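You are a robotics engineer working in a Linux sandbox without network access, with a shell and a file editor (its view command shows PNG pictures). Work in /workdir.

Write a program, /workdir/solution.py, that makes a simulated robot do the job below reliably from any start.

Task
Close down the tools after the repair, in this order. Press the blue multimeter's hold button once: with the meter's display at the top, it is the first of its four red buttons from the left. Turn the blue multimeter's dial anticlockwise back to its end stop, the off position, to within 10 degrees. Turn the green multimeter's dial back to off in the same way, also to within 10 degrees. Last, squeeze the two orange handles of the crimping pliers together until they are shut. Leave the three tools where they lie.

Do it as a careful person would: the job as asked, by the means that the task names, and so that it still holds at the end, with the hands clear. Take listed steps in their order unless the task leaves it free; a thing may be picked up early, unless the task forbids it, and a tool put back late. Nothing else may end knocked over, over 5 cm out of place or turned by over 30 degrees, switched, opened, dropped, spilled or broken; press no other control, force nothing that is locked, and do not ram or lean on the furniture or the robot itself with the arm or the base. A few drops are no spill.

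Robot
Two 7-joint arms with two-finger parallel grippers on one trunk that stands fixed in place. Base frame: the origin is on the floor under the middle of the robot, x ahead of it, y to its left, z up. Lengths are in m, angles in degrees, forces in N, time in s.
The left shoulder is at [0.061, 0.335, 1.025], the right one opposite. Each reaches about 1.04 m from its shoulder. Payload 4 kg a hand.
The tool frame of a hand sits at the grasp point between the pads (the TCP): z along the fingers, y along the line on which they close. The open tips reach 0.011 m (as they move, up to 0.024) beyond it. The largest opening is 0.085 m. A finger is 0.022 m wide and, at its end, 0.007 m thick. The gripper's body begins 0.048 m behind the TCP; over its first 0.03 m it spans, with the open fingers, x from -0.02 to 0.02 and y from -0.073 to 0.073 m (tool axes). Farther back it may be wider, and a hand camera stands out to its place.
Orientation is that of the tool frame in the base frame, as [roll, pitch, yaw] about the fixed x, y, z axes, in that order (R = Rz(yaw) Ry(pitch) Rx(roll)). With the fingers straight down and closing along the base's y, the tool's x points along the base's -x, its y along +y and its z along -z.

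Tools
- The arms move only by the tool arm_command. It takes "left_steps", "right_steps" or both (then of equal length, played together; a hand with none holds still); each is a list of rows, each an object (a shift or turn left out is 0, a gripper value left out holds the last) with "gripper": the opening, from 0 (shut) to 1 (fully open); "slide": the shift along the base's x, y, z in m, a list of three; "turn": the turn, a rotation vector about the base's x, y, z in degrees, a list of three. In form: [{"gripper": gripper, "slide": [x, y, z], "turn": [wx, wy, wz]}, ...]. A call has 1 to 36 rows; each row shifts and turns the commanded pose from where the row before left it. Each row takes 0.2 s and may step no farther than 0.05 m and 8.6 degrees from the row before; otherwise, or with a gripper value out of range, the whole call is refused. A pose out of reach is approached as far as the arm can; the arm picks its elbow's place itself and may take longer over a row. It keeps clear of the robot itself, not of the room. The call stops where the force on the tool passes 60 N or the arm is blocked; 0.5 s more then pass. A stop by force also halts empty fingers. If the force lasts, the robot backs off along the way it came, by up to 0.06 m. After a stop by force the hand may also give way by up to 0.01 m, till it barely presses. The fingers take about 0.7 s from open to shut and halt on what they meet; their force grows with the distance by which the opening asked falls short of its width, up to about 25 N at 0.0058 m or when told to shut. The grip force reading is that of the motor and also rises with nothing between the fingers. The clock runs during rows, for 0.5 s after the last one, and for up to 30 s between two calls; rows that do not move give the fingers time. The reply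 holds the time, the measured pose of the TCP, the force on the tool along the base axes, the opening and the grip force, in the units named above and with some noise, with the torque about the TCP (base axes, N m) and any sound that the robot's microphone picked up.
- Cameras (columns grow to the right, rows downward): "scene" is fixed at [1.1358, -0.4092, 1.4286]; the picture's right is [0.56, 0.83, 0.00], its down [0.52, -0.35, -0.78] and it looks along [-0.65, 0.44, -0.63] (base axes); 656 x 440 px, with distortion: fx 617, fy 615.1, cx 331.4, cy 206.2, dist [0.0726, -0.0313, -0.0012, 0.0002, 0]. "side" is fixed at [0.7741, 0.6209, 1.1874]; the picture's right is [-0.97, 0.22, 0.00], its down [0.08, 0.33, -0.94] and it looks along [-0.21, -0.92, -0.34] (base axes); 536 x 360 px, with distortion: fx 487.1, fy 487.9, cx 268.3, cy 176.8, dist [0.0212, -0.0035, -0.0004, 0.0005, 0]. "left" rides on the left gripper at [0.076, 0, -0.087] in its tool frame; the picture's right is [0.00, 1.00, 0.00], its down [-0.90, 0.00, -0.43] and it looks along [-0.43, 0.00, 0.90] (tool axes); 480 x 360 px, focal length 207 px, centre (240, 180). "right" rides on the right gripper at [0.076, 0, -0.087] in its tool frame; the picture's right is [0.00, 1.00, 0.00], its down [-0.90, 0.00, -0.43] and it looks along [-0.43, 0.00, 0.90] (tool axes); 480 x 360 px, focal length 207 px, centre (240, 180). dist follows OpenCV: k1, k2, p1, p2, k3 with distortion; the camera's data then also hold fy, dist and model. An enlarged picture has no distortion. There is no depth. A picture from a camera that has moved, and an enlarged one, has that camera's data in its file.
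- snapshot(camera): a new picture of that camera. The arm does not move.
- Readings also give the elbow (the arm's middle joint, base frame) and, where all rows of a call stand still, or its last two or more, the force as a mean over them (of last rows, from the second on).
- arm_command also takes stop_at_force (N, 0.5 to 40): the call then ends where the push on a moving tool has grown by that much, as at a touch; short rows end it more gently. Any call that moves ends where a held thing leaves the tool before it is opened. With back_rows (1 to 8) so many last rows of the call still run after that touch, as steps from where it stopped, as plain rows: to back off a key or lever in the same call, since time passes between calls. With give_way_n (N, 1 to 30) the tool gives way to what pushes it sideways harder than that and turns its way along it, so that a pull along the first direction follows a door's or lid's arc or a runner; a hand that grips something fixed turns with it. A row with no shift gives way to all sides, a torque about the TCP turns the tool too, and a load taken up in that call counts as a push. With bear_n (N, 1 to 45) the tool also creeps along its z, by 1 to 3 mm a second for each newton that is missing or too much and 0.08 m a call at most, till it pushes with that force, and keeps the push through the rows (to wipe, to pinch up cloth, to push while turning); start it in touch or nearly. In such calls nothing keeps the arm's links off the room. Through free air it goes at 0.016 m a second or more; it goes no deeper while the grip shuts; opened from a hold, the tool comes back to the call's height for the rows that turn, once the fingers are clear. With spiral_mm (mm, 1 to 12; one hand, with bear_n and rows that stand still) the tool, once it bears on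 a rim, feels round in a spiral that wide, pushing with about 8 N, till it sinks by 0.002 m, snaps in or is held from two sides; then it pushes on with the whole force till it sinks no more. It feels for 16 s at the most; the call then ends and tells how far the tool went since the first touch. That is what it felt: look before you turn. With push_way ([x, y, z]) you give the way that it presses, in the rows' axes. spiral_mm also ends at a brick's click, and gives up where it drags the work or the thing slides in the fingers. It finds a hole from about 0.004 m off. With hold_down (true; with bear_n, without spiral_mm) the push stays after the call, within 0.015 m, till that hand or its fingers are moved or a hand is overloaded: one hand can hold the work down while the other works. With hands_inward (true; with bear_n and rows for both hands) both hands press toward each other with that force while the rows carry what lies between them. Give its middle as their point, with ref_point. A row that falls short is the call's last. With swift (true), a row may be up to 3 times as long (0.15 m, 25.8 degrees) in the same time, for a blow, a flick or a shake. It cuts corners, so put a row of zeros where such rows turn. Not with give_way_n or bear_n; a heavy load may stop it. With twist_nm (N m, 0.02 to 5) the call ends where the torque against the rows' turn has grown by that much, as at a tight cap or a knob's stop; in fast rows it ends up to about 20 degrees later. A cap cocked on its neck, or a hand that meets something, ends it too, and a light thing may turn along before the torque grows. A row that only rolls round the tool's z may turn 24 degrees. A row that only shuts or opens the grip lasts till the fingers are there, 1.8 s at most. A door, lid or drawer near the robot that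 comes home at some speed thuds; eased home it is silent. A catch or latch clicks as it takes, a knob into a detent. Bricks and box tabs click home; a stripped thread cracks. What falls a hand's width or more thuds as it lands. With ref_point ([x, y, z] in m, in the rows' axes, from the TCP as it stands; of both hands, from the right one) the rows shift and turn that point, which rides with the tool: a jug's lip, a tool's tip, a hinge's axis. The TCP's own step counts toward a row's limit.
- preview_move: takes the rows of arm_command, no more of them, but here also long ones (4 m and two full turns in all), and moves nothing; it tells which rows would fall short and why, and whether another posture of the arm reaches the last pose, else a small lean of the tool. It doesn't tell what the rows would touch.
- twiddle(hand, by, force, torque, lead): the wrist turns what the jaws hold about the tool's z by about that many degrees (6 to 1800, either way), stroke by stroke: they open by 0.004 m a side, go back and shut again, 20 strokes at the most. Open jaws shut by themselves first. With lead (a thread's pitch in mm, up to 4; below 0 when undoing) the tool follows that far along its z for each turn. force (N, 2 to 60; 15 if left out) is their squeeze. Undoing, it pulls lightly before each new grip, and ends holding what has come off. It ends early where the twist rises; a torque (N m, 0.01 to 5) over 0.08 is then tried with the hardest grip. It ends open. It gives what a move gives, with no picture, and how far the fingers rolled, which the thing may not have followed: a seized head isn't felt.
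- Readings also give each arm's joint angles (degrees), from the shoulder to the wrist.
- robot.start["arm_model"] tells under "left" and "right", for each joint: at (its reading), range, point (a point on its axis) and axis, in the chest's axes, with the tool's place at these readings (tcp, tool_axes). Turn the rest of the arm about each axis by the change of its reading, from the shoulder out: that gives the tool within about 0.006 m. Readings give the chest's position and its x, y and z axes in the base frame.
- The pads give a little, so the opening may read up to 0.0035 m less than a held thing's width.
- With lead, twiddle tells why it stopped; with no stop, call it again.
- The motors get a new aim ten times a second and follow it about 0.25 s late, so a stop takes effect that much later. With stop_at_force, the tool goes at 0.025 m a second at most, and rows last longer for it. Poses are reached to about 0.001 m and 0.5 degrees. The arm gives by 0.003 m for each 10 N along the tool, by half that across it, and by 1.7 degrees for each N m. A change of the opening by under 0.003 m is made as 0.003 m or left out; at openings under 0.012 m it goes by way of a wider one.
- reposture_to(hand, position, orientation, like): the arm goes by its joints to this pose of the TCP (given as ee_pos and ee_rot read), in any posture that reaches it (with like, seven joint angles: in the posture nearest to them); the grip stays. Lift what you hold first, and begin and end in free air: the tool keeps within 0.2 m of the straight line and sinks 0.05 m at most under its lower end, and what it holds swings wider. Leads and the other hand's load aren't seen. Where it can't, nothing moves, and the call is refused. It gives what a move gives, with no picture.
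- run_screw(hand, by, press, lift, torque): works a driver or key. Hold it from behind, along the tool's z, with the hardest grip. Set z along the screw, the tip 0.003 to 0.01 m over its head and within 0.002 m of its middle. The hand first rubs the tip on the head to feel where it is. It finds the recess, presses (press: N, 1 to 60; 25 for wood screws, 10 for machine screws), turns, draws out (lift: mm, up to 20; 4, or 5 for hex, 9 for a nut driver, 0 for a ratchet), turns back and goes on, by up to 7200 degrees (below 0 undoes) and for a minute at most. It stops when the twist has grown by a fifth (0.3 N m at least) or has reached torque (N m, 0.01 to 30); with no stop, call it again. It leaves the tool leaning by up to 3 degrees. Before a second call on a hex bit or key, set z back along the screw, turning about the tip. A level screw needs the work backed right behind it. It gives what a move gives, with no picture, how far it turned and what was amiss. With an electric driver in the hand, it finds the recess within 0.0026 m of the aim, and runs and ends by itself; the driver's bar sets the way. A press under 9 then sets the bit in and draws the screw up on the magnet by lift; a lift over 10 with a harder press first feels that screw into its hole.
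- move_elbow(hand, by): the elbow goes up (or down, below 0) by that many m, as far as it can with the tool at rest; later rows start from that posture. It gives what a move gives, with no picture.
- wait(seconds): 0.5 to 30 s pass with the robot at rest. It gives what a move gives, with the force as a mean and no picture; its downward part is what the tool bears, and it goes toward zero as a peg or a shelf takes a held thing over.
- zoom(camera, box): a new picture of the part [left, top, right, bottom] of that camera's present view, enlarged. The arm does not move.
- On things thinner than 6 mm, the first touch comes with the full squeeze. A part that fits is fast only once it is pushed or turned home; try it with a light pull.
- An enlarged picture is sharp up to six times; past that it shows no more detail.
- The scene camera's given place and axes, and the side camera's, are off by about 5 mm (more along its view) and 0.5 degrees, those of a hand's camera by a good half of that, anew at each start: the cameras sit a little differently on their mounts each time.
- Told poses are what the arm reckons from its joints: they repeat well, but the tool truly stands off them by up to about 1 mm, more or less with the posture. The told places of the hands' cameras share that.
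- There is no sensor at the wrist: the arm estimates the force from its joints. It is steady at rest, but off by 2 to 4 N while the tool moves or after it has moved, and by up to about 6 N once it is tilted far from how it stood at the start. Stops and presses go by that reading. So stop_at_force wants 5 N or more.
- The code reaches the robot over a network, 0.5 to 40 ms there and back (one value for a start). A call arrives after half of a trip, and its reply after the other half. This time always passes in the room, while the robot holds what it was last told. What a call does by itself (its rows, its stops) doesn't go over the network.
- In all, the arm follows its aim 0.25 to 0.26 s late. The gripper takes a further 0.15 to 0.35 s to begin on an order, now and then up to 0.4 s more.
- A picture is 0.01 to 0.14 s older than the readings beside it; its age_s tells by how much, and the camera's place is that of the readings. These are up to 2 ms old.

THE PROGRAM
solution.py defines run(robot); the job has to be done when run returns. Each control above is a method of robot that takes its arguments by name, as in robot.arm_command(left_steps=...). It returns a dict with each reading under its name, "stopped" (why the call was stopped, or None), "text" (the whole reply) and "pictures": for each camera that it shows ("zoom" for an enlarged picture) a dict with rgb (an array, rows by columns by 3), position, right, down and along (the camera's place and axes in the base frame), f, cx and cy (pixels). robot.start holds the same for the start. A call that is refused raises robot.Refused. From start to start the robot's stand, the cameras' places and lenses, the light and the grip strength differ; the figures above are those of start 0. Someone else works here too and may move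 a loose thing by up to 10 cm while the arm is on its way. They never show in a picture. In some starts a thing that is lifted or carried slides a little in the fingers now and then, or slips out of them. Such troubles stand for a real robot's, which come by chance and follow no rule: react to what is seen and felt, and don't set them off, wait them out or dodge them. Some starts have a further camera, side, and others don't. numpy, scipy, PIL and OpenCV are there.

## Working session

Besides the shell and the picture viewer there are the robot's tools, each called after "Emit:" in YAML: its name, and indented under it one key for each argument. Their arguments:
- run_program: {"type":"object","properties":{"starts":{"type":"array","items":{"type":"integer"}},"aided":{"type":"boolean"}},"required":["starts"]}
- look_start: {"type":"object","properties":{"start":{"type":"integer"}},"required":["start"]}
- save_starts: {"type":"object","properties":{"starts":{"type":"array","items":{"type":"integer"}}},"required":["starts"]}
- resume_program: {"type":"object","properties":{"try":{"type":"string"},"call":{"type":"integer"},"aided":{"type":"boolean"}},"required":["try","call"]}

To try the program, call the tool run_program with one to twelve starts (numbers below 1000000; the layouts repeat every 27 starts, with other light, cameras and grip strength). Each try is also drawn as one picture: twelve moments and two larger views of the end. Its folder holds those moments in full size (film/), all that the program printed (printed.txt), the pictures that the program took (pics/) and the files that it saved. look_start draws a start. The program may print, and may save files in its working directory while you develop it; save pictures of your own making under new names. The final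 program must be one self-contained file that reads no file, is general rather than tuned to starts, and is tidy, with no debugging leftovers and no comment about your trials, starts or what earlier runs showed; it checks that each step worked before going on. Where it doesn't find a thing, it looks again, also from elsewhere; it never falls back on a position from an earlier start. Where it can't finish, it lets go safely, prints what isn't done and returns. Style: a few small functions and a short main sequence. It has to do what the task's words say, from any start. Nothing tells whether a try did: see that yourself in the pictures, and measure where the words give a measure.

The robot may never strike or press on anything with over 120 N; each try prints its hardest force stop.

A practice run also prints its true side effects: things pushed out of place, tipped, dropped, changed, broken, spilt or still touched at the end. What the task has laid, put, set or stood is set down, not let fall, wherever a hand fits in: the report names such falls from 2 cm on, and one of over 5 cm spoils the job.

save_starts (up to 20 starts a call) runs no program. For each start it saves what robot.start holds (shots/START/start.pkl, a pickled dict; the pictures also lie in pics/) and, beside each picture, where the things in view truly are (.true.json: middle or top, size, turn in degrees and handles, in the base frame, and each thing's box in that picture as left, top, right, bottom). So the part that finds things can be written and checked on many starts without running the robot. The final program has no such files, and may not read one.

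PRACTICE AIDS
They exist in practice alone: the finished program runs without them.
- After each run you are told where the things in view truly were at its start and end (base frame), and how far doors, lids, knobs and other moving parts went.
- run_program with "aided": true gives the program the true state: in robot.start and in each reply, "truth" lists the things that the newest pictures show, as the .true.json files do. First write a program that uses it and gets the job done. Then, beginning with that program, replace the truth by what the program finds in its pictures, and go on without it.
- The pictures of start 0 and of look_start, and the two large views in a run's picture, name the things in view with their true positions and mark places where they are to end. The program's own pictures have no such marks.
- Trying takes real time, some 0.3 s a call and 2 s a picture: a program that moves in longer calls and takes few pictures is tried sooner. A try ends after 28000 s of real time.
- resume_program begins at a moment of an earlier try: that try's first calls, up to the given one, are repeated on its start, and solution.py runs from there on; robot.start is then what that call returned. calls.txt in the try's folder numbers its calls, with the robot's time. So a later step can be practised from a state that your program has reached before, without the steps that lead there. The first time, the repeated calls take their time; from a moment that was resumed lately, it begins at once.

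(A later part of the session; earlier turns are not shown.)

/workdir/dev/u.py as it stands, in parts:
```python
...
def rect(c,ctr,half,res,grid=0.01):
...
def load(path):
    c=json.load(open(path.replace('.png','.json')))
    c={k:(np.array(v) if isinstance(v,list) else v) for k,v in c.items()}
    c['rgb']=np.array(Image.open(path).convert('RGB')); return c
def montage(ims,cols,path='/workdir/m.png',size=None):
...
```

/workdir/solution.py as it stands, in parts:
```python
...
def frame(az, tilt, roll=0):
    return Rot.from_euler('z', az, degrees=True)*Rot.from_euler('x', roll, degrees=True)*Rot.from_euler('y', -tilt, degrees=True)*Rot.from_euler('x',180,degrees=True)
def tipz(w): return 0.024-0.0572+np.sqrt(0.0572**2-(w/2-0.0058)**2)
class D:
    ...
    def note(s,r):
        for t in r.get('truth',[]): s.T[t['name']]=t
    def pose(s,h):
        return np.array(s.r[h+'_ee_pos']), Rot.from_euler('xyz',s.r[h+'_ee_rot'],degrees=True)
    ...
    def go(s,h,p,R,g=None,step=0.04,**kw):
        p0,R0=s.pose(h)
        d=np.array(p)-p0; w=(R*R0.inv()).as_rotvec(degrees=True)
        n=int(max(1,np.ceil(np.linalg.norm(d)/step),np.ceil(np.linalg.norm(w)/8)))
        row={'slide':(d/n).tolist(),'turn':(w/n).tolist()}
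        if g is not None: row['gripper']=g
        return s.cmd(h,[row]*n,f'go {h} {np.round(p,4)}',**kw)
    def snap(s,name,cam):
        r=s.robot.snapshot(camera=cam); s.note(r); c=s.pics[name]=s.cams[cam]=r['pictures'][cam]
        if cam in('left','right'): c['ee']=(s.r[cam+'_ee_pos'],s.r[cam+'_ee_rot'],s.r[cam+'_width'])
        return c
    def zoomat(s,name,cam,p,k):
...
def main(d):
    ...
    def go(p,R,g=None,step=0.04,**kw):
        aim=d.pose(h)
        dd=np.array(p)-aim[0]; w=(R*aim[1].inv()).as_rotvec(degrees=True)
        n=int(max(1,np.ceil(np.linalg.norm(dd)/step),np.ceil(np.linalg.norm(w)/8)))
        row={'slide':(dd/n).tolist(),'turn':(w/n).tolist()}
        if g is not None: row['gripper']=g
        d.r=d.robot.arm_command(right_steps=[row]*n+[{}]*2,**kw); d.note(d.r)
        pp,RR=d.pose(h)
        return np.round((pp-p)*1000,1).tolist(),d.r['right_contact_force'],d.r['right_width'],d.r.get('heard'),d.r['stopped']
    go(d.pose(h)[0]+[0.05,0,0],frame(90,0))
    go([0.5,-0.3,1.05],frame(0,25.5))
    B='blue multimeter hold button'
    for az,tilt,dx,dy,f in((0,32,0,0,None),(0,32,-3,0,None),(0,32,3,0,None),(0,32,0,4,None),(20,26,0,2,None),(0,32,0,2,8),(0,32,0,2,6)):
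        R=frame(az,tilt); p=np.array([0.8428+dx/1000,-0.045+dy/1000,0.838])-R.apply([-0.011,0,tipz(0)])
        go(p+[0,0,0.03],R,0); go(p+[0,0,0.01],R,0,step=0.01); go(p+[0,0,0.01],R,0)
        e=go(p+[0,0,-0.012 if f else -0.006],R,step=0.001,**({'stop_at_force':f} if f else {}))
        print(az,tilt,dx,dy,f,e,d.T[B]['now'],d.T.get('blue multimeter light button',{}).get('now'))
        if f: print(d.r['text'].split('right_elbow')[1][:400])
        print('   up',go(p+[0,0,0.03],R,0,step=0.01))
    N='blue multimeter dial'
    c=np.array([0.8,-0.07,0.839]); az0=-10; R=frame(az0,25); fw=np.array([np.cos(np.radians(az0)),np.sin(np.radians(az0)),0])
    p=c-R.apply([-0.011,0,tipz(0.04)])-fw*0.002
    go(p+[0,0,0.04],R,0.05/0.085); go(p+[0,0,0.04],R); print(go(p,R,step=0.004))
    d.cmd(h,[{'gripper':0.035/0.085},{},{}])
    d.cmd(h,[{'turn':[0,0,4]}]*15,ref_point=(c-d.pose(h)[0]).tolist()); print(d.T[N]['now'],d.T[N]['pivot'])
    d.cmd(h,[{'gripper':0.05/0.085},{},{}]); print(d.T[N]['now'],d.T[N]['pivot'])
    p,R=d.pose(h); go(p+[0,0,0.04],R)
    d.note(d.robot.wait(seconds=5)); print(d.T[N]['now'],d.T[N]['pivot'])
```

View /workdir/m.png

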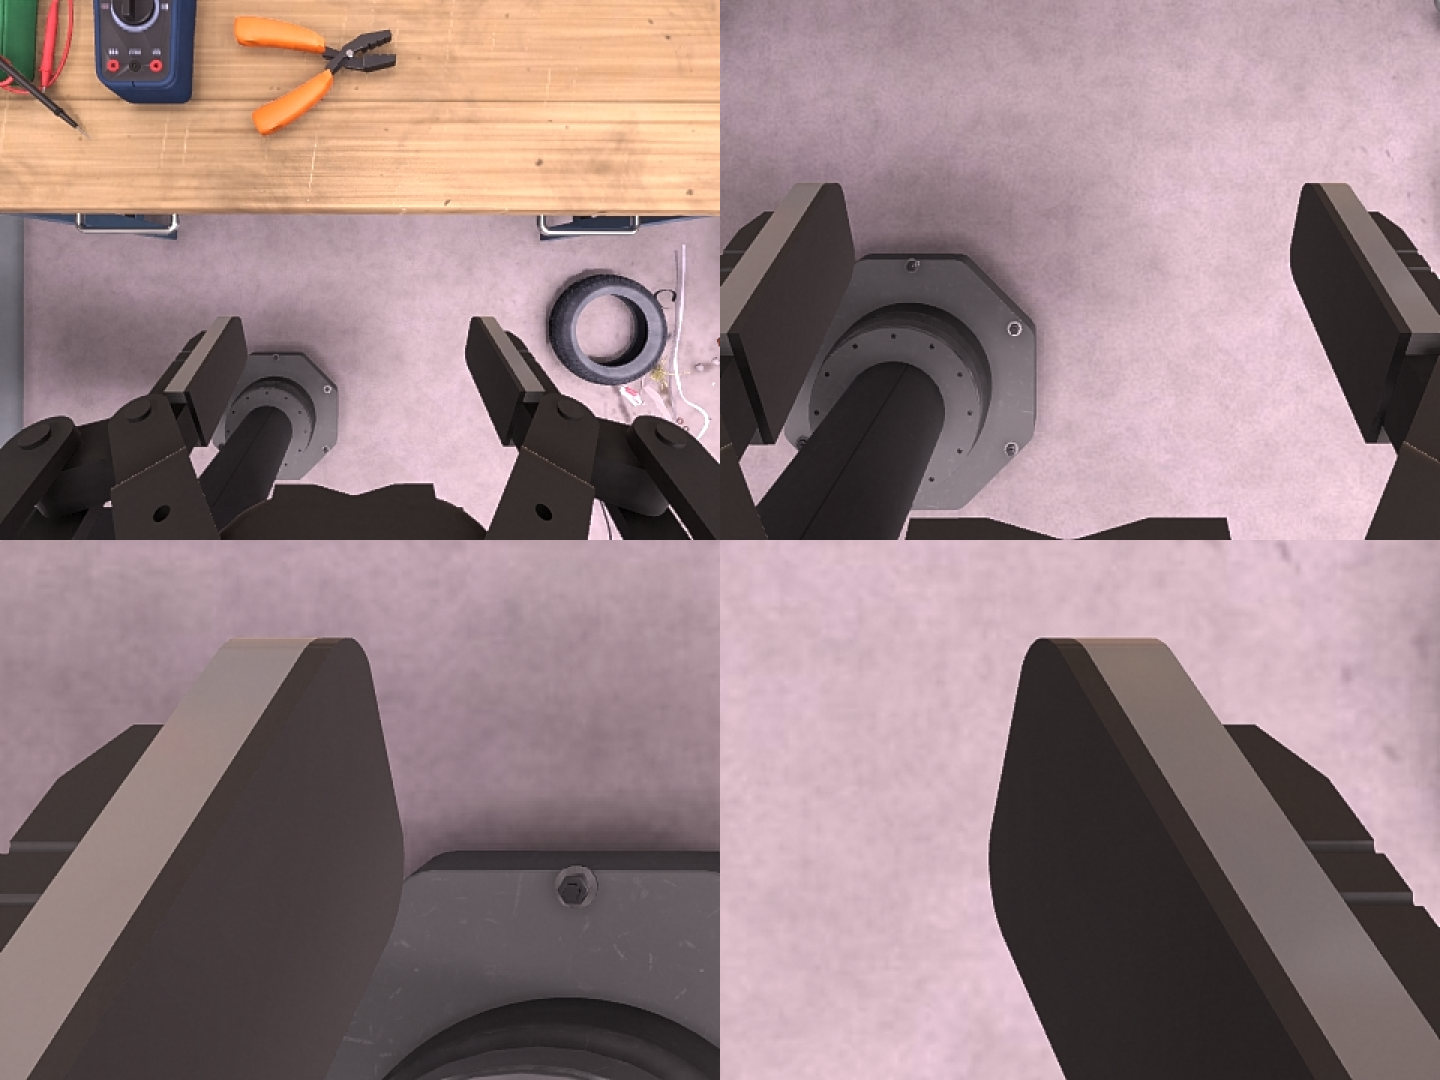

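```bash
cd /workdir && head -11 runs/009_start3/printed.txt | cut -c1-200
```

```text
0 32 0 0 None ([-0.1, 0.5, 7.7], [-3.3, -1.9, 8.6], 0.0, 'click', None) 0.0015 -0.0
   up ([-0.3, -0.4, -7.6], [-1.3, -1.2, 1.0], 0.0, None, None)
0 32 -3 0 None ([-0.2, 0.5, 7.7], [-5.0, -3.7, 10.9], 0.0, 'click', None) 0.0015 -0.0
   up ([0.5, -0.3, -8.1], [-1.4, -2.2, 1.0], 0.0, None, None)
0 32 3 0 None ([0.4, -0.1, 7.6], [-4.5, -1.5, 9.2], 0.0, 'click', None) 0.0015 -0.0
   up ([-0.5, 0.1, -7.2], [-0.6, -1.4, 1.6], 0.0, None, None)
0 32 0 4 None ([-0.3, 0.1, 7.5], [-3.3, -0.7, 8.5], 0.0, 'click', None) 0.0015 -0.0
   up ([-0.9, 0.1, -8.0], [-2.0, -1.5, 0.6], 0.0, 'click', None)
20 26 0 2 None ([0.3, 0.4, 7.7], [-4.6, -3.0, 10.0], 0.0, 'click', None) 0.0015 -0.0
   up ([-0.1, 0.4, -8.9], [-0.9, -1.8, 0.9], 0.0, None, None)
0 32 0 2 8 ([0.3, 0.1, 14.3], [-1.6, 0.0, 3.1], 0.0, 'click', "stopped in row 14 (right hand): the force on the tool changed by as much as was asked; the commanded pose now lies on the row's line, as 
```

```bash
cd /workdir && python3 - <<'E'
s=open('solution.py').read()
a=s.index("    for az,tilt,dx,dy,f in"); b=s.index("    N='blue multimeter dial'")
s=s[:a]+"""    for i,(az,tilt,dx,dy,f) in enumerate([(0,32,0,2,8),(0,32,0,4,8),(15,28,0,2,8),(15,28,-2,4,7),(15,28,2,0,7),(0,32,0,2,6),(15,28,0,2,6),(0,32,0,4,None),(0,32,0,4,None),(15,28,0,2,None),(15,28,0,2,7),(15,28,0,2,7)]):
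        b=d.T[B]['centre']
        R=frame(az,tilt); p=np.array([b[0]+dx/1000,b[1]+dy/1000,0.8412])-R.apply([-0.011,0,tipz(0)])
        go(p+[0,0,0.03],R,0); go(p+[0,0,0.008],R,0,step=0.01); go(p+[0,0,0.008],R,0)
        if f: r=d.robot.arm_command(right_steps=[{'slide':[0,0,-0.001]}]*20+[{'slide':[0,0,0.005]}]*5,stop_at_force=f,back_rows=5)
        else: r=d.robot.arm_command(right_steps=[{'slide':[0,0,-0.001]}]*14+[{'slide':[0,0,0.005]}]*5)
        d.r=r; d.note(r)
        print(az,tilt,dx,dy,f,r.get('heard'),(r['stopped'] or '')[:250],np.round((d.pose(h)[0]-p)*1000,1),d.T[B]['centre'],[k for k in r if not k.startswith(('left','right_','chest'))])
        print('   up',go(p+[0,0,0.04],R,0,step=0.01))
        d.snap(f'p{i}',h)
"""+s[b:]
s=s.replace("c=np.array([0.8,-0.07,0.839])","c=np.array(d.T[N]['pivot'][:2]+[0.839])")
open('solution.py','w').write(s)
E
```

```text
(no output)
```

Emit:
run_program:
  starts: [3]
  aided: true

```text
start 3: the program ran to its end; ended at 154 s after 82 calls; force stops 0; side effects: none; picture: runs/010_start3/film.png
truly, at the start (base frame, m): blue multimeter hold button middle [0.843, -0.045, 0.84], slid to -0.0 (shut 0.0, open 0.002); blue multimeter dial middle [0.8, -0.07, 0.843], turned to 90.0 degrees (shut 0.0, open 180.0); green multimeter dial middle [0.82, 0.11, 0.843], turned to 135.0 degrees (shut 0.0, open 180.0); crimping pliers handle middle [0.726, -0.238, 0.808], turned to 24.0 degrees (shut 0.0, open 28.0); black bench probe middle [0.715, 0.039, 0.83], turned -138.0 degrees; black lead plug middle [0.751, 0.11, 0.842], turned -90.0 degrees; red lead plug middle [0.751, 0.088, 0.842], turned -90.0 degrees; black bench lead middle [0.806, 0.155, 0.831]; red bench probe middle [0.775, 0.051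, 0.806], turned 175.0 degrees
truly, at the end (base frame, m): blue multimeter hold button middle [0.843, -0.045, 0.84], slid to -0.0 (shut 0.0, open 0.002); blue multimeter dial middle [0.8, -0.07, 0.843], turned to 29.8 degrees (shut 0.0, open 180.0); green multimeter dial middle [0.82, 0.11, 0.843], turned to 135.0 degrees (shut 0.0, open 180.0); crimping pliers handle middle [0.726, -0.238, 0.808], turned to 24.0 degrees (shut 0.0, open 28.0); blue multimeter max button middle [0.843, -0.079, 0.84], slid to -0.0 (shut 0.0, open 0.002); blue multimeter light button middle [0.843, -0.062, 0.84], slid to -0.0 (shut 0.0, open 0.002); blue multimeter rel button middle [0.843, -0.096, 0.84], slid to -0.0 (shut 0.0, open 0.002); blue multimeter middle [0.817, -0.07, 0.819], turned -90.0 degrees; red bench lead middle [0.862, 0.03, 0.81]; black bench probe middle [0.715, 0.039, 0.83], turned -138.0 degrees; red bench probe middle [0.775, 0.051, 0.806], turned 175.0 degrees; red lead plug middle [0.751, 0.088, 0.842], turned -90.0 degrees; green multimeter rel button middle [0.863, 0.085, 0.84], slid to -0.0 (shut 0.0, open 0.002); crimping pliers middle [0.783, -0.252, 0.808], turned -90.0 degrees; blown fuse middle [0.918, -0.163, 0.802], turned -30.0 degrees; black lead plug middle [0.751, 0.11, 0.842], turned -90.0 degrees
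truly, parts that move: blue multimeter hold button slides from 0 (shut) to 2 (open) mm: -0 at the start, -0 to -0 on the way, -0 at the end; blue multimeter dial turns from 0 (shut) to 180 (open) degrees: 90 at the start, 29.8 to 90 on the way, 29.8 at the end; green multimeter dial turns from 0 (shut) to 180 (open) degrees: 135 at the start, 135 to 135 on the way, 135 at the end; crimping pliers handle turns from 0 (shut) to 28 (open) degrees: 24 at the start, 24 to 24 on the way, 24 at the end; blue multimeter light button slides from 0 (shut) to 2 (open) mm: -0 at the start, -0 to -0 on the way, -0 at the end; blue multimeter max button slides from 0 (shut) to 2 (open) mm: -0 at the start, -0 to -0 on the way, -0 at the end; blue multimeter rel button slides from 0 (shut) to 2 (open) mm: -0 at the start, -0 to -0 on the way, -0 at the end; green multimeter rel button slides from 0 (shut) to 2 (open) mm: -0 at the start, -0 to -0 on the way, -0 at the end

15 28 0 2 6 click  [ 0.3 -0.  23.5] [0.843, -0.045, 0.84] ['stopped', 'text', 'time_s', "right joints allow a turn about the tool's z of", 'a touch in row 16; it went on from row 21', 'heard', 'truth', 'pictures']
   up ([-0.3, -0.5, -0.4], [-1.8, -0.3, 0.2], 0.0, None, None)
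0 32 0 4 None click  [-0.1  0.4 19.1] [0.843, -0.045, 0.84] ['stopped', 'text', 'time_s', "right joints allow a turn about the tool's z of", 'heard', 'truth', 'pictures']
   up ([-0.1, -0.2, -0.1], [-2.2, -1.5, -0.2], 0.0, None, None)
0 32 0 4 None click  [ 0.3 -0.2 19.2] [0.843, -0.045, 0.84] ['stopped', 'text', 'time_s', "right joints allow a turn about the tool's z of", 'heard', 'truth', 'pictures']
   up ([-0.2, 0.1, -0.1], [-2.2, -2.6, 1.4], 0.0, None, None)
15 28 0 2 None click  [-0.3 -0.2 19.4] [0.843, -0.045, 0.84] ['stopped', 'text', 'time_s', "right joints allow a turn about the tool's z of", 'heard', 'truth', 'pictures']
   up ([0.3, -0.1, 0.0], [-0.3, -1.7, 2.1], 0.0, None, None)
15 28 0 2 7 click  [-0.1 -0.4 24.2] [0.843, -0.045, 0.84] ['stopped', 'text', 'time_s', "right joints allow a turn about the tool's z of", 'a touch in row 18; it went on from row 21', 'heard', 'truth', 'pictures']
   up ([0.1, 0.3, -1.1], [-2.6, -1.5, 2.2], 0.0, None, None)
15 28 0 2 7 click  [-0.1  0.5 22.8] [0.843, -0.045, 0.84] ['stopped', 'text', 'time_s', "right joints allow a turn about the tool's z of", 'a touch in row 16; it went on from row 21', 'heard', 'truth', 'pictures']
   up ([-0.1, -0.5, 0.5], [-2.2, -2.5, 1.7], 0.0, None, None)
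([0.4, 0.1, 0.0], [-0.5, -1.9, 1.5], 0.0499, None, None)
 time_s: 141.7 | ee_pos: [0.799, -0.0698, 0.864] | ee_rot: [179.8, -24.9, -10.1] | contact_force: [-0.9, -1.8, 1.9] | mean force: [-0.67, -1.85, 1.52] | moment: [-0.21, 0.07, 0.0] | width: 0.0411 | finger_force: 20.9 | joint angles: [24.0, 61.6, -2.7, 43.2, 19.9, 56.0, -43.4] STOP None
 time_s: 145.2 | ee_pos: [0.799, -0.0711, 0.8641] | ee_rot: [179.7, -24.7, 49.6] | contact_force: [-2.6, -1.7, 2.4] | moment: [-0.12, 0.13, -0.14] | width: 0.0411 | finger_force: 20.0 | joint angles: [4.2, 65.0, -32.4, 42.4, 18.3, 55.8, 28.2] | heard: click STOP None
30.4 [0.8, -0.07, 0.84]
 time_s: 146.7 | ee_pos: [0.799, -0.0711, 0.8641] | ee_rot: [179.7, -24.7, 50.1] | contact_force: [-0.4, -1.5, 1.9] | mean force: [-0.68, -1.44, 1.72] | moment: [-0.06, 0.28, -0.1] | width: 0.0508 | finger_force: 0.0 | joint angles: [4.1, 65.1, -32.6, 42.2, 18.3, 56.1, 28.8] STOP None
29.8 [0.8, -0.07, 0.84]
29.8 [0.8, -0.07, 0.84]
```

```bash
cd /workdir && head -14 runs/010_start3/printed.txt | sed 's/\[.stopped.*z of",//' | cut -c1-160; python3 -c "
from dev.u import *
P=pickle.load(open('runs/010_start3/pics.pkl','rb'))
montage([rect(P[f'p{i}'],[0.87,-0.07,0.838],0.05,0.0005,0) for i in range(12)],6)"
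```

```text
0 32 0 2 8 click  [ 0.2  0.2 23.9] [0.843, -0.045, 0.84]  'a touch in row 17; it went on from row 21', 'heard', 'truth', 'pictures']
   up ([-0.1, 0.0, -0.3], [-1.6, -0.3, 1.8], 0.0, None, None)
0 32 0 4 8 click  [-0.3  0.3 23.8] [0.843, -0.045, 0.84]  'a touch in row 14; it went on from row 21', 'heard', 'truth', 'pictures']
   up ([0.9, -0.1, -0.6], [-2.2, -1.6, 2.4], 0.0, None, None)
15 28 0 2 8 click  [ 0.1  0.7 23.6] [0.843, -0.045, 0.84]  'a touch in row 18; it went on from row 21', 'heard', 'truth', 'pictures']
   up ([0.1, -0.3, 0.0], [-1.9, -1.0, -0.4], 0.0, None, None)
15 28 -2 4 7 click  [ 0.1 -0.2 23.3] [0.843, -0.045, 0.84]  'a touch in row 17; it went on from row 21', 'heard', 'truth', 'pictures']
   up ([-0.0, -0.3, -0.1], [-2.4, -0.8, -0.4], 0.0, None, None)
15 28 2 0 7 click  [ 0.2 -0.  22.9] [0.843, -0.045, 0.84]  'a touch in row 18; it went on from row 21', 'heard', 'truth', 'pictures']
   up ([0.6, 0.2, 0.2], [-0.9, -1.0, 1.4], 0.0, None, None)
0 32 0 2 6 click  [-0.4  0.1 23.3] [0.843, -0.045, 0.84]  'a touch in row 16; it went on from row 21', 'heard', 'truth', 'pictures']
   up ([0.3, 0.0, 0.5], [-1.7, 0.0, 1.6], 0.0, None, None)
15 28 0 2 6 click  [ 0.3 -0.  23.5] [0.843, -0.045, 0.84]  'a touch in row 16; it went on from row 21', 'heard', 'truth', 'pictures']
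   up ([-0.3, -0.5, -0.4], [-1.8, -0.3, 0.2], 0.0, None, None)
```

View /workdir/m.png

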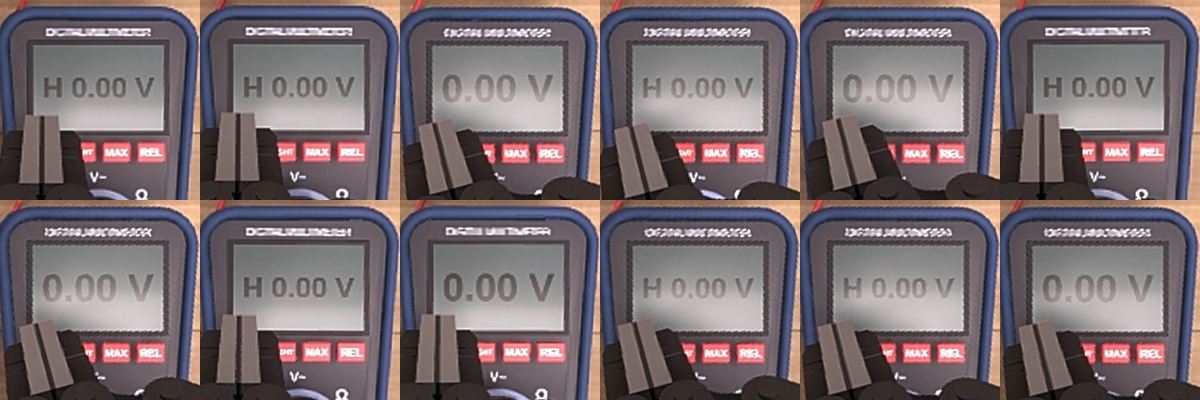

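```bash
cd /workdir && python3 - <<'E'
s=open('solution.py').read()
a=s.index("    for i,(az,tilt,dx,dy,f) in")
s=s[:a]+"""    for i,(az,tilt,dx,dy,deep) in enumerate([(0,32,0,4,8)]*6+[(15,28,0,2,9)]*6+[(0,32,0,0,8)]*6):
        b=d.T[B]['centre']
        R=frame(az,tilt); p=np.array([b[0]+dx/1000,b[1]+dy/1000,0.8412])-R.apply([-0.011,0,tipz(0)])
        go(p+[0,0,0.02],R,0); go(p+[0,0,0.008],R,0,step=0.01)
        e=go(p+[0,0,-deep/1000],R,step=0.001)
        d.snap(f'd{i}',h); now=d.T[B]['now']; b1=d.T[B]['centre']
        d.r=r=d.robot.arm_command(right_steps=[{'slide':[0,0,0.005]}]*6); d.note(r)
        print(i,az,tilt,dx,dy,deep,e,now,b1,'up',r.get('heard'),d.T[B]['centre'])
        d.snap(f'p{i}',h)
"""
open('solution.py','w').write(s)
E
```

```text
(no output)
```

Emit:
run_program:
  starts: [3]
  aided: true

```text
start 3: the program ran to its end; ended at 163 s after 110 calls; force stops 0; side effects: none; picture: runs/011_start3/film.png
truly, at the start (base frame, m): blue multimeter hold button middle [0.843, -0.045, 0.84], slid to -0.0 (shut 0.0, open 0.002); blue multimeter dial middle [0.8, -0.07, 0.843], turned to 90.0 degrees (shut 0.0, open 180.0); green multimeter dial middle [0.82, 0.11, 0.843], turned to 135.0 degrees (shut 0.0, open 180.0); crimping pliers handle middle [0.726, -0.238, 0.808], turned to 24.0 degrees (shut 0.0, open 28.0); black bench probe middle [0.715, 0.039, 0.83], turned -138.0 degrees; black lead plug middle [0.751, 0.11, 0.842], turned -90.0 degrees; red lead plug middle [0.751, 0.088, 0.842], turned -90.0 degrees; black bench lead middle [0.806, 0.155, 0.831]; red bench probe middle [0.775, 0.051, 0.806], turned 175.0 degrees
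truly, at the end (base frame, m): blue multimeter hold button middle [0.844, -0.046, 0.84], slid to -0.0 (shut 0.0, open 0.002); blue multimeter dial middle [0.8, -0.071, 0.843], turned to 90.0 degrees (shut 0.0, open 180.0); green multimeter dial middle [0.82, 0.11, 0.843], turned to 135.0 degrees (shut 0.0, open 180.0); crimping pliers handle middle [0.726, -0.238, 0.808], turned to 24.0 degrees (shut 0.0, open 28.0); blue multimeter light button middle [0.844, -0.063, 0.84], slid to -0.0 (shut 0.0, open 0.002); blue multimeter max button middle [0.844, -0.079, 0.84], slid to -0.0 (shut 0.0, open 0.002); blue multimeter rel button middle [0.843, -0.096, 0.84], slid to -0.0 (shut 0.0, open 0.002); blue multimeter middle [0.817, -0.071, 0.819], turned -90.0 degrees; red bench lead middle [0.862, 0.03, 0.81]; red bench probe middle [0.775, 0.051, 0.806], turned 175.0 degrees; green multimeter rel button middle [0.863, 0.085, 0.84], slid to -0.0 (shut 0.0, open 0.002); green multimeter max button middle [0.863, 0.101, 0.84], slid to -0.0 (shut 0.0, open 0.002); black bench probe middle [0.715, 0.039, 0.83], turned -138.0 degrees; red lead plug middle [0.751, 0.088, 0.842], turned -90.0 degrees; blown fuse middle [0.918, -0.163, 0.802], turned -30.0 degrees; green multimeter middle [0.837, 0.11, 0.819], turned -90.0 degrees
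truly, parts that move: blue multimeter hold button slides from 0 (shut) to 2 (open) mm: -0 at the start, -0 to 1.5 on the way, -0 at the end; blue multimeter dial turns from 0 (shut) to 180 (open) degrees: 90 at the start, 90 to 90 on the way, 90 at the end; green multimeter dial turns from 0 (shut) to 180 (open) degrees: 135 at the start, 135 to 135 on the way, 135 at the end; crimping pliers handle turns from 0 (shut) to 28 (open) degrees: 24 at the start, 24 to 24 on the way, 24 at the end; blue multimeter light button slides from 0 (shut) to 2 (open) mm: -0 at the start, -0 to -0 on the way, -0 at the end; blue multimeter max button slides from 0 (shut) to 2 (open) mm: -0 at the start, -0 to -0 on the way, -0 at the end; blue multimeter rel button slides from 0 (shut) to 2 (open) mm: -0 at the start, -0 to -0 on the way, -0 at the end; green multimeter rel button slides from 0 (shut) to 2 (open) mm: -0 at the start, -0 to -0 on the way, -0 at the end
0 0 32 0 4 8 ([0.0, 0.2, 6.5], [-5.5, -3.1, 8.0], 0.0, 'click', None) 0.0015 [0.843, -0.045, 0.838] up None [0.843, -0.045, 0.84]
1 0 32 0 4 8 ([0.1, -0.4, 6.4], [-3.3, -2.0, 8.4], 0.0, 'click', None) 0.0015 [0.843, -0.046, 0.838] up None [0.843, -0.046, 0.84]
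2 0 32 0 4 8 ([-0.4, 0.1, 6.5], [-4.8, -2.9, 9.8], 0.0, 'click', None) 0.0015 [0.843, -0.046, 0.838] up None [0.843, -0.046, 0.84]
3 0 32 0 4 8 ([0.0, -0.2, 6.5], [-3.6, -2.7, 8.4], 0.0, 'click', None) 0.0015 [0.843, -0.046, 0.838] up None [0.843, -0.046, 0.84]
4 0 32 0 4 8 ([-0.3, 0.5, 6.4], [-5.0, -1.6, 8.4], 0.0, 'click', None) 0.0015 [0.843, -0.046, 0.838] up None [0.843, -0.046, 0.84]
5 0 32 0 4 8 ([-0.5, 0.7, 6.6], [-4.3, -3.2, 8.2], 0.0, 'click', None) 0.0015 [0.843, -0.046, 0.838] up None [0.843, -0.046, 0.84]
6 15 28 0 2 9 ([0.8, 0.2, 7.5], [-3.1, -1.8, 9.4], 0.0, 'click', None) 0.0015 [0.843, -0.046, 0.838] up None [0.843, -0.046, 0.84]
7 15 28 0 2 9 ([-0.0, -0.2, 7.5], [-3.1, -2.1, 7.9], 0.0, 'click', None) 0.0015 [0.843, -0.046, 0.838] up None [0.843, -0.046, 0.84]
8 15 28 0 2 9 ([0.3, -0.5, 7.6], [-3.8, -2.3, 10.2], 0.0, 'click', None) 0.0015 [0.843, -0.046, 0.838] up None [0.843, -0.046, 0.84]
9 15 28 0 2 9 ([0.2, -0.7, 7.4], [-5.0, -2.7, 9.6], 0.0, 'click', None) 0.0015 [0.843, -0.046, 0.838] up None [0.843, -0.046, 0.84]
10 15 28 0 2 9 ([0.4, -0.4, 7.7], [-3.6, -2.6, 10.0], 0.0, 'click', None) 0.0015 [0.843, -0.046, 0.838] up None [0.843, -0.046, 0.84]
11 15 28 0 2 9 ([0.6, 0.4, 7.5], [-4.2, -2.4, 10.3], 0.0, 'click', None) 0.0015 [0.844, -0.046, 0.838] up None [0.844, -0.046, 0.84]
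12 0 32 0 0 8 ([0.4, 0.7, 6.5], [-4.2, -1.0, 7.8], 0.0, 'click', None) 0.0015 [0.844, -0.046, 0.838] up None [0.844, -0.046, 0.84]
13 0 32 0 0 8 ([0.3, -0.2, 6.5], [-3.2, -2.5, 9.6], 0.0, 'click', None) 0.0015 [0.844, -0.046, 0.838] up None [0.844, -0.046, 0.84]
14 0 32 0 0 8 ([0.1, 0.2, 6.5], [-4.6, -4.2, 9.0], 0.0, 'click', None) 0.0015 [0.844, -0.046, 0.838] up None [0.844, -0.046, 0.84]
15 0 32 0 0 8 ([1.0, -0.4, 6.4], [-4.2, -2.5, 9.7], 0.0, 'click', None) 0.0015 [0.844, -0.046, 0.838] up None [0.844, -0.046, 0.84]
16 0 32 0 0 8 ([-0.2, 0.2, 6.7], [-3.0, -4.6, 9.2], 0.0, 'click', None) 0.0015 [0.844, -0.046, 0.838] up None [0.844, -0.046, 0.84]
17 0 32 0 0 8 ([0.3, 0.4, 6.8], [-3.8, -3.7, 9.4], 0.0, 'click', None) 0.0015 [0.844, -0.046, 0.838] up None [0.844, -0.046, 0.84]
```

```bash
cd /workdir && head -8 runs/011_start3/printed.txt | cut -c1-200; python3 -c "
from dev.u import *
P=pickle.load(open('runs/011_start3/pics.pkl','rb'))
montage([rect(P[f'{k}{i}'],[0.87,-0.07,0.838],0.05,0.0005,0)[40:140] for j in (0,6,12) for k in 'dp' for i in range(j,j+6)],6)"
```

```text
0 0 32 0 4 8 ([0.0, 0.2, 6.5], [-5.5, -3.1, 8.0], 0.0, 'click', None) 0.0015 [0.843, -0.045, 0.838] up None [0.843, -0.045, 0.84]
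1 0 32 0 4 8 ([0.1, -0.4, 6.4], [-3.3, -2.0, 8.4], 0.0, 'click', None) 0.0015 [0.843, -0.046, 0.838] up None [0.843, -0.046, 0.84]
2 0 32 0 4 8 ([-0.4, 0.1, 6.5], [-4.8, -2.9, 9.8], 0.0, 'click', None) 0.0015 [0.843, -0.046, 0.838] up None [0.843, -0.046, 0.84]
3 0 32 0 4 8 ([0.0, -0.2, 6.5], [-3.6, -2.7, 8.4], 0.0, 'click', None) 0.0015 [0.843, -0.046, 0.838] up None [0.843, -0.046, 0.84]
4 0 32 0 4 8 ([-0.3, 0.5, 6.4], [-5.0, -1.6, 8.4], 0.0, 'click', None) 0.0015 [0.843, -0.046, 0.838] up None [0.843, -0.046, 0.84]
5 0 32 0 4 8 ([-0.5, 0.7, 6.6], [-4.3, -3.2, 8.2], 0.0, 'click', None) 0.0015 [0.843, -0.046, 0.838] up None [0.843, -0.046, 0.84]
6 15 28 0 2 9 ([0.8, 0.2, 7.5], [-3.1, -1.8, 9.4], 0.0, 'click', None) 0.0015 [0.843, -0.046, 0.838] up None [0.843, -0.046, 0.84]
7 15 28 0 2 9 ([-0.0, -0.2, 7.5], [-3.1, -2.1, 7.9], 0.0, 'click', None) 0.0015 [0.843, -0.046, 0.838] up None [0.843, -0.046, 0.84]
```

View /workdir/m.png

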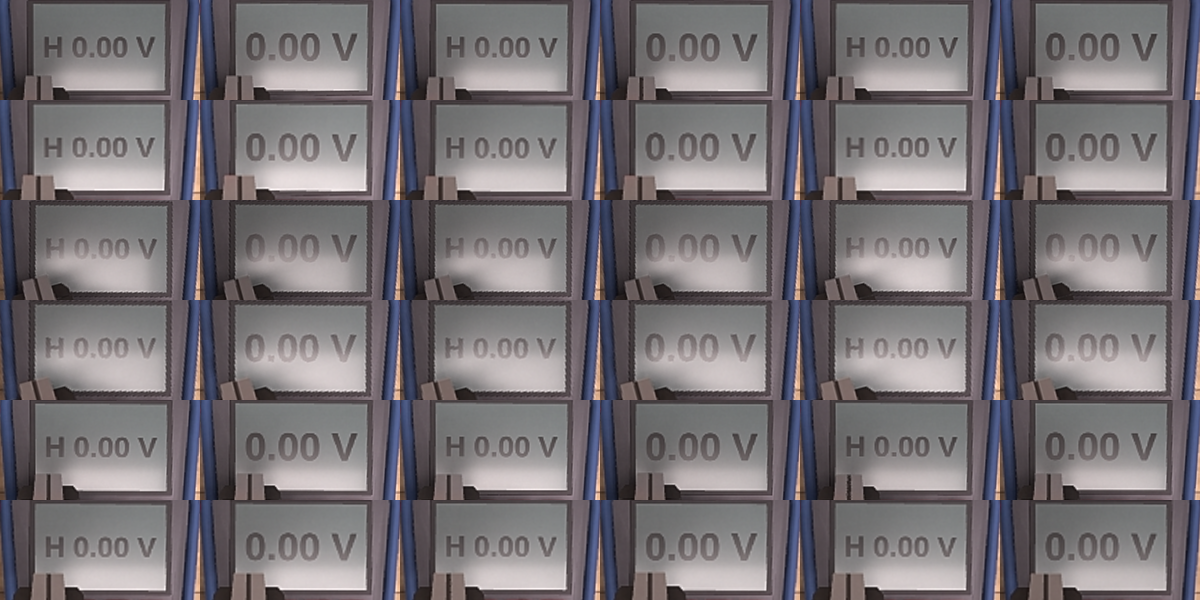

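```bash
cd /workdir && python3 - <<'E'
s=open('solution.py').read()
a=s.index("    go(d.pose(h)[0]+[0.05,0,0],frame(90,0))")
s=s[:a]+"""    B='blue multimeter hold button'; N='blue multimeter dial'
    print(d.r.get('heard'),d.r['right_contact_force'],d.r['right_ee_pos'],d.T[B],d.T[N]['pivot'])
    R=frame(0,32); p=np.array([0.8428,-0.041,0.838])-R.apply([-0.011,0,tipz(0)])
    print('   up',go(p+[0,0,0.03],R,0,step=0.01),d.T[B],d.T[N]['pivot'])
    d.snap('p0',h)
    for az,tilt,dx,dy,f in((20,26,0,2,None),(0,32,0,2,8),(0,32,0,2,6)):
        R=frame(az,tilt); p=np.array([0.8428+dx/1000,-0.045+dy/1000,0.838])-R.apply([-0.011,0,tipz(0)])
        go(p+[0,0,0.03],R,0); go(p+[0,0,0.01],R,0,step=0.01); go(p+[0,0,0.01],R,0)
        e=go(p+[0,0,-0.012 if f else -0.006],R,step=0.001,**({'stop_at_force':f} if f else {}))
        print('   up',go(p+[0,0,0.03],R,0,step=0.01),d.T[N]['pivot'])
    c=np.array([0.8,-0.07,0.839]); az0=-10; R=frame(az0,25); fw=np.array([np.cos(np.radians(az0)),np.sin(np.radians(az0)),0])
    p=c-R.apply([-0.011,0,tipz(0.04)])-fw*0.002
    print(go(p+[0,0,0.04],R,0.05/0.085),d.T[N]['pivot']); print(go(p+[0,0,0.04],R),d.T[N]['pivot']); print(go(p,R,step=0.004),d.T[N]['pivot'])
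    d.zoomat('p1','side',c,5);d.zoomat('p2','scene',c,5)
"""
open('solution.py','w').write(s)
E
```

```text
(no output)
```

Emit:
resume_program:
  try: "009_start3"
  call: 21
  aided: true

```text
start 3: the program ran to its end; ended at 79 s after 24 calls; force stops 0; side effects: none; picture: runs/012_start3/film.png
truly, at the start (base frame, m): blue multimeter hold button middle [0.843, -0.045, 0.84], slid to -0.0 (shut 0.0, open 0.002); blue multimeter dial middle [0.8, -0.07, 0.843], turned to 90.0 degrees (shut 0.0, open 180.0); green multimeter dial middle [0.82, 0.11, 0.843], turned to 135.0 degrees (shut 0.0, open 180.0); crimping pliers handle middle [0.726, -0.238, 0.808], turned to 24.0 degrees (shut 0.0, open 28.0); black bench probe middle [0.715, 0.039, 0.83], turned -138.0 degrees; black lead plug middle [0.751, 0.11, 0.842], turned -90.0 degrees; red lead plug middle [0.751, 0.088, 0.842], turned -90.0 degrees; black bench lead middle [0.806, 0.155, 0.831]; red bench probe middle [0.775, 0.051, 0.806], turned 175.0 degrees
truly, at the end (base frame, m): blue multimeter hold button middle [0.844, -0.05, 0.84], slid to -0.0 (shut 0.0, open 0.002); blue multimeter dial middle [0.8, -0.075, 0.843], turned to 89.4 degrees (shut 0.0, open 180.0); green multimeter dial middle [0.82, 0.11, 0.843], turned to 135.0 degrees (shut 0.0, open 180.0); crimping pliers handle middle [0.726, -0.238, 0.808], turned to 24.0 degrees (shut 0.0, open 28.0); blue multimeter middle [0.817, -0.075, 0.819], turned -91.0 degrees; blue multimeter light button middle [0.843, -0.067, 0.84], slid to -0.0 (shut 0.0, open 0.002); blue multimeter max button middle [0.843, -0.084, 0.84], slid to -0.0 (shut 0.0, open 0.002); blue multimeter rel button middle [0.843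, -0.101, 0.84], slid to -0.0 (shut 0.0, open 0.002); red bench lead middle [0.862, 0.03, 0.81]; red bench probe middle [0.775, 0.051, 0.806], turned 175.0 degrees; black bench probe middle [0.715, 0.039, 0.83], turned -138.0 degrees; blown fuse middle [0.918, -0.163, 0.802], turned -30.0 degrees; crimping pliers middle [0.783, -0.252, 0.808], turned -90.0 degrees; red lead plug middle [0.751, 0.088, 0.842], turned -90.0 degrees; green multimeter rel button middle [0.863, 0.085, 0.84], slid to -0.0 (shut 0.0, open 0.002); green multimeter max button middle [0.863, 0.101, 0.84], slid to -0.0 (shut 0.0, open 0.002)
truly, parts that move: blue multimeter hold button slides from 0 (shut) to 2 (open) mm: -0 at the start, -0 to 1.5 on the way, -0 at the end; blue multimeter dial turns from 0 (shut) to 180 (open) degrees: 90 at the start, 89.4 to 90 on the way, 89.4 at the end; green multimeter dial turns from 0 (shut) to 180 (open) degrees: 135 at the start, 135 to 135 on the way, 135 at the end; crimping pliers handle turns from 0 (shut) to 28 (open) degrees: 24 at the start, 24 to 24 on the way, 24 at the end; blue multimeter light button slides from 0 (shut) to 2 (open) mm: -0 at the start, -0 to -0 on the way, -0 at the end; blue multimeter max button slides from 0 (shut) to 2 (open) mm: -0 at the start, -0 to -0 on the way, -0 at the end; blue multimeter rel button slides from 0 (shut) to 2 (open) mm: -0 at the start, -0 to -0 on the way, -0 at the end; green multimeter rel button slides from 0 (shut) to 2 (open) mm: -0 at the start, -0 to -0 on the way, -0 at the end
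click [-3.3, -0.7, 8.5] [0.8392, -0.0407, 0.8654] {'name': 'blue multimeter hold button', 'centre': [0.843, -0.045, 0.838], 'moves': 'slides', 'axis': [0.0, 0.0, -1.0], 'now': 0.0015, 'shut_open': [0.0, 0.002]} [0.8, -0.07, 0.84]
   up ([-1.1, 0.0, -7.7], [-1.8, -1.5, 0.9], 0.0, 'click', None) {'name': 'blue multimeter hold button', 'centre': [0.843, -0.05, 0.84], 'moves': 'slides', 'axis': [0.0, 0.0, -1.0], 'now': -0.0, 'shut_open': [0.0, 0.002]} [0.8, -0.075, 0.84]
   up ([-0.5, -0.7, -7.6], [0.6, -1.0, 1.0], 0.0, None, None) [0.8, -0.075, 0.84]
   up ([-0.7, -0.4, -0.7], [-0.2, -1.1, 0.4], 0.0, 'click', None) [0.8, -0.075, 0.84]
   up ([-0.1, -0.8, -0.5], [-0.3, -1.8, -0.5], 0.0, None, None) [0.8, -0.075, 0.84]
([-0.1, 0.4, -0.2], [-1.6, -0.4, 0.1], 0.0495, None, None) [0.8, -0.075, 0.84]
([-0.0, 0.5, -0.1], [-1.1, -2.1, 0.7], 0.0495, None, None) [0.8, -0.075, 0.84]
([0.3, -0.5, -0.2], [-1.4, -2.3, 1.0], 0.0499, None, None) [0.8, -0.075, 0.84]
```

```bash
cd /workdir && python3 -c "
from dev.u import *
P=pickle.load(open('runs/012_start3/pics.pkl','rb'))
montage([P[k]['rgb'] for k in ('p0','p1','p2')],3,size=(480,340))"
```

```text
(no output)
```

View /workdir/m.png

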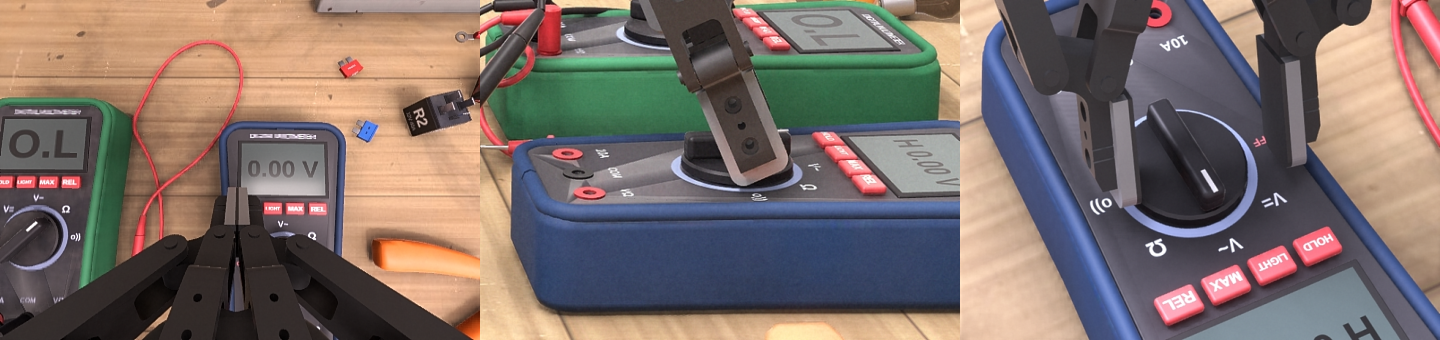

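```bash
cd /workdir && python3 - <<'E'
s=open('solution.py').read()
a=s.index("    B='blue multimeter hold button'; N=")
s=s[:a]+"""    go(d.pose(h)[0]+[0.05,0,0],frame(90,0))
    go([0.5,-0.3,1.05],frame(0,25.5))
    B='blue multimeter hold button'; N='blue multimeter dial'
    rng=np.random.default_rng(int(d.robot.start['left_ee_pos'][2]*1e4))
    log=d.pics['log']=[]
    for i in range(90):
        az,tilt,dx,dy,deep=rng.choice([0,0,10,20,30]),rng.uniform(31,36),rng.uniform(-2,2),rng.uniform(-0.5,4.5),rng.uniform(5,9)
        up=rng.choice([3,5,10,20]); st=rng.choice([1,2])
        b=d.T[B]['centre']
        R=frame(az,tilt); p=np.array([b[0]+dx/1000,b[1]+dy/1000,0.8412])-R.apply([-0.011,0,tipz(0)])
        go(p+[0,0,0.02],R,0)
        go(p+[0,0,0.008],R,step=0.01)
        e=go(p+[0,0,-deep/1000],R,step=0.001*st)
        now=d.T[B]['now']; b1=d.T[B]['centre']; li=d.T.get('blue multimeter light button',{}).get('now')
        d.r=r=d.robot.arm_command(right_steps=[{'slide':[0,0,up/1000]}]*int(np.ceil(30/up))); d.note(r)
        log.append(dict(az=az,tilt=tilt,dx=dx,dy=dy,deep=deep,up=up,st=st,e=e,now=now,li=li,b0=b,b1=b1,b2=d.T[B]['centre'],upheard=r.get('heard')))
        d.snap(f'p{i}',h)
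"""
open('solution.py','w').write(s)
E
cat > dev/presslog.py <<'E'
import sys
from u import *
R=pickle.load(open('/workdir/runs/011_start3/pics.pkl','rb'))
def hp(im):
    g=im.astype(np.float32).mean(2); return cv2.GaussianBlur(g,(0,0),1)-cv2.GaussianBlur(g,(0,0),6)
T=[hp(rect(R[k],[0.87,-0.07,0.838],0.05,0.0005,0))[70:106,40:160] for k in('p0','p1')]
for run in sys.argv[1:]:
    P=pickle.load(open(run+'/pics.pkl','rb')); prev=False; bad=0
    for i,l in enumerate(P['log']):
        g=hp(rect(P[f'p{i}'],[l['b2'][0]+0.027,l['b2'][1]-0.025,0.838],0.05,0.0005,0))
        sc=[max(cv2.matchTemplate(cv2.resize(g,None,fx=k,fy=k),t,cv2.TM_CCOEFF_NORMED).max() for k in(.94,.97,1,1.03,1.06)) for t in T]
        H=sc[0]>sc[1]; mv=np.abs(np.subtract(l['b2'],l['b0'])).max()
        if H==prev or mv>0.0015 or l['upheard'] or l['e'][3]!='click' or l['now']<0.0014 or l['li']:
            print(i,'NOTOGGLE' if H==prev else 'ok',np.round(sc,2),{k:(round(float(v),4) if isinstance(v,(float,np.integer)) else v) for k,v in l.items()})
        prev=H
    print(run,len(P['log']),'bottom',np.percentile([l['e'][0][2]-l['deep'] for l in P['log']],[0,50,100]))
E
```

```text
(no output)
```

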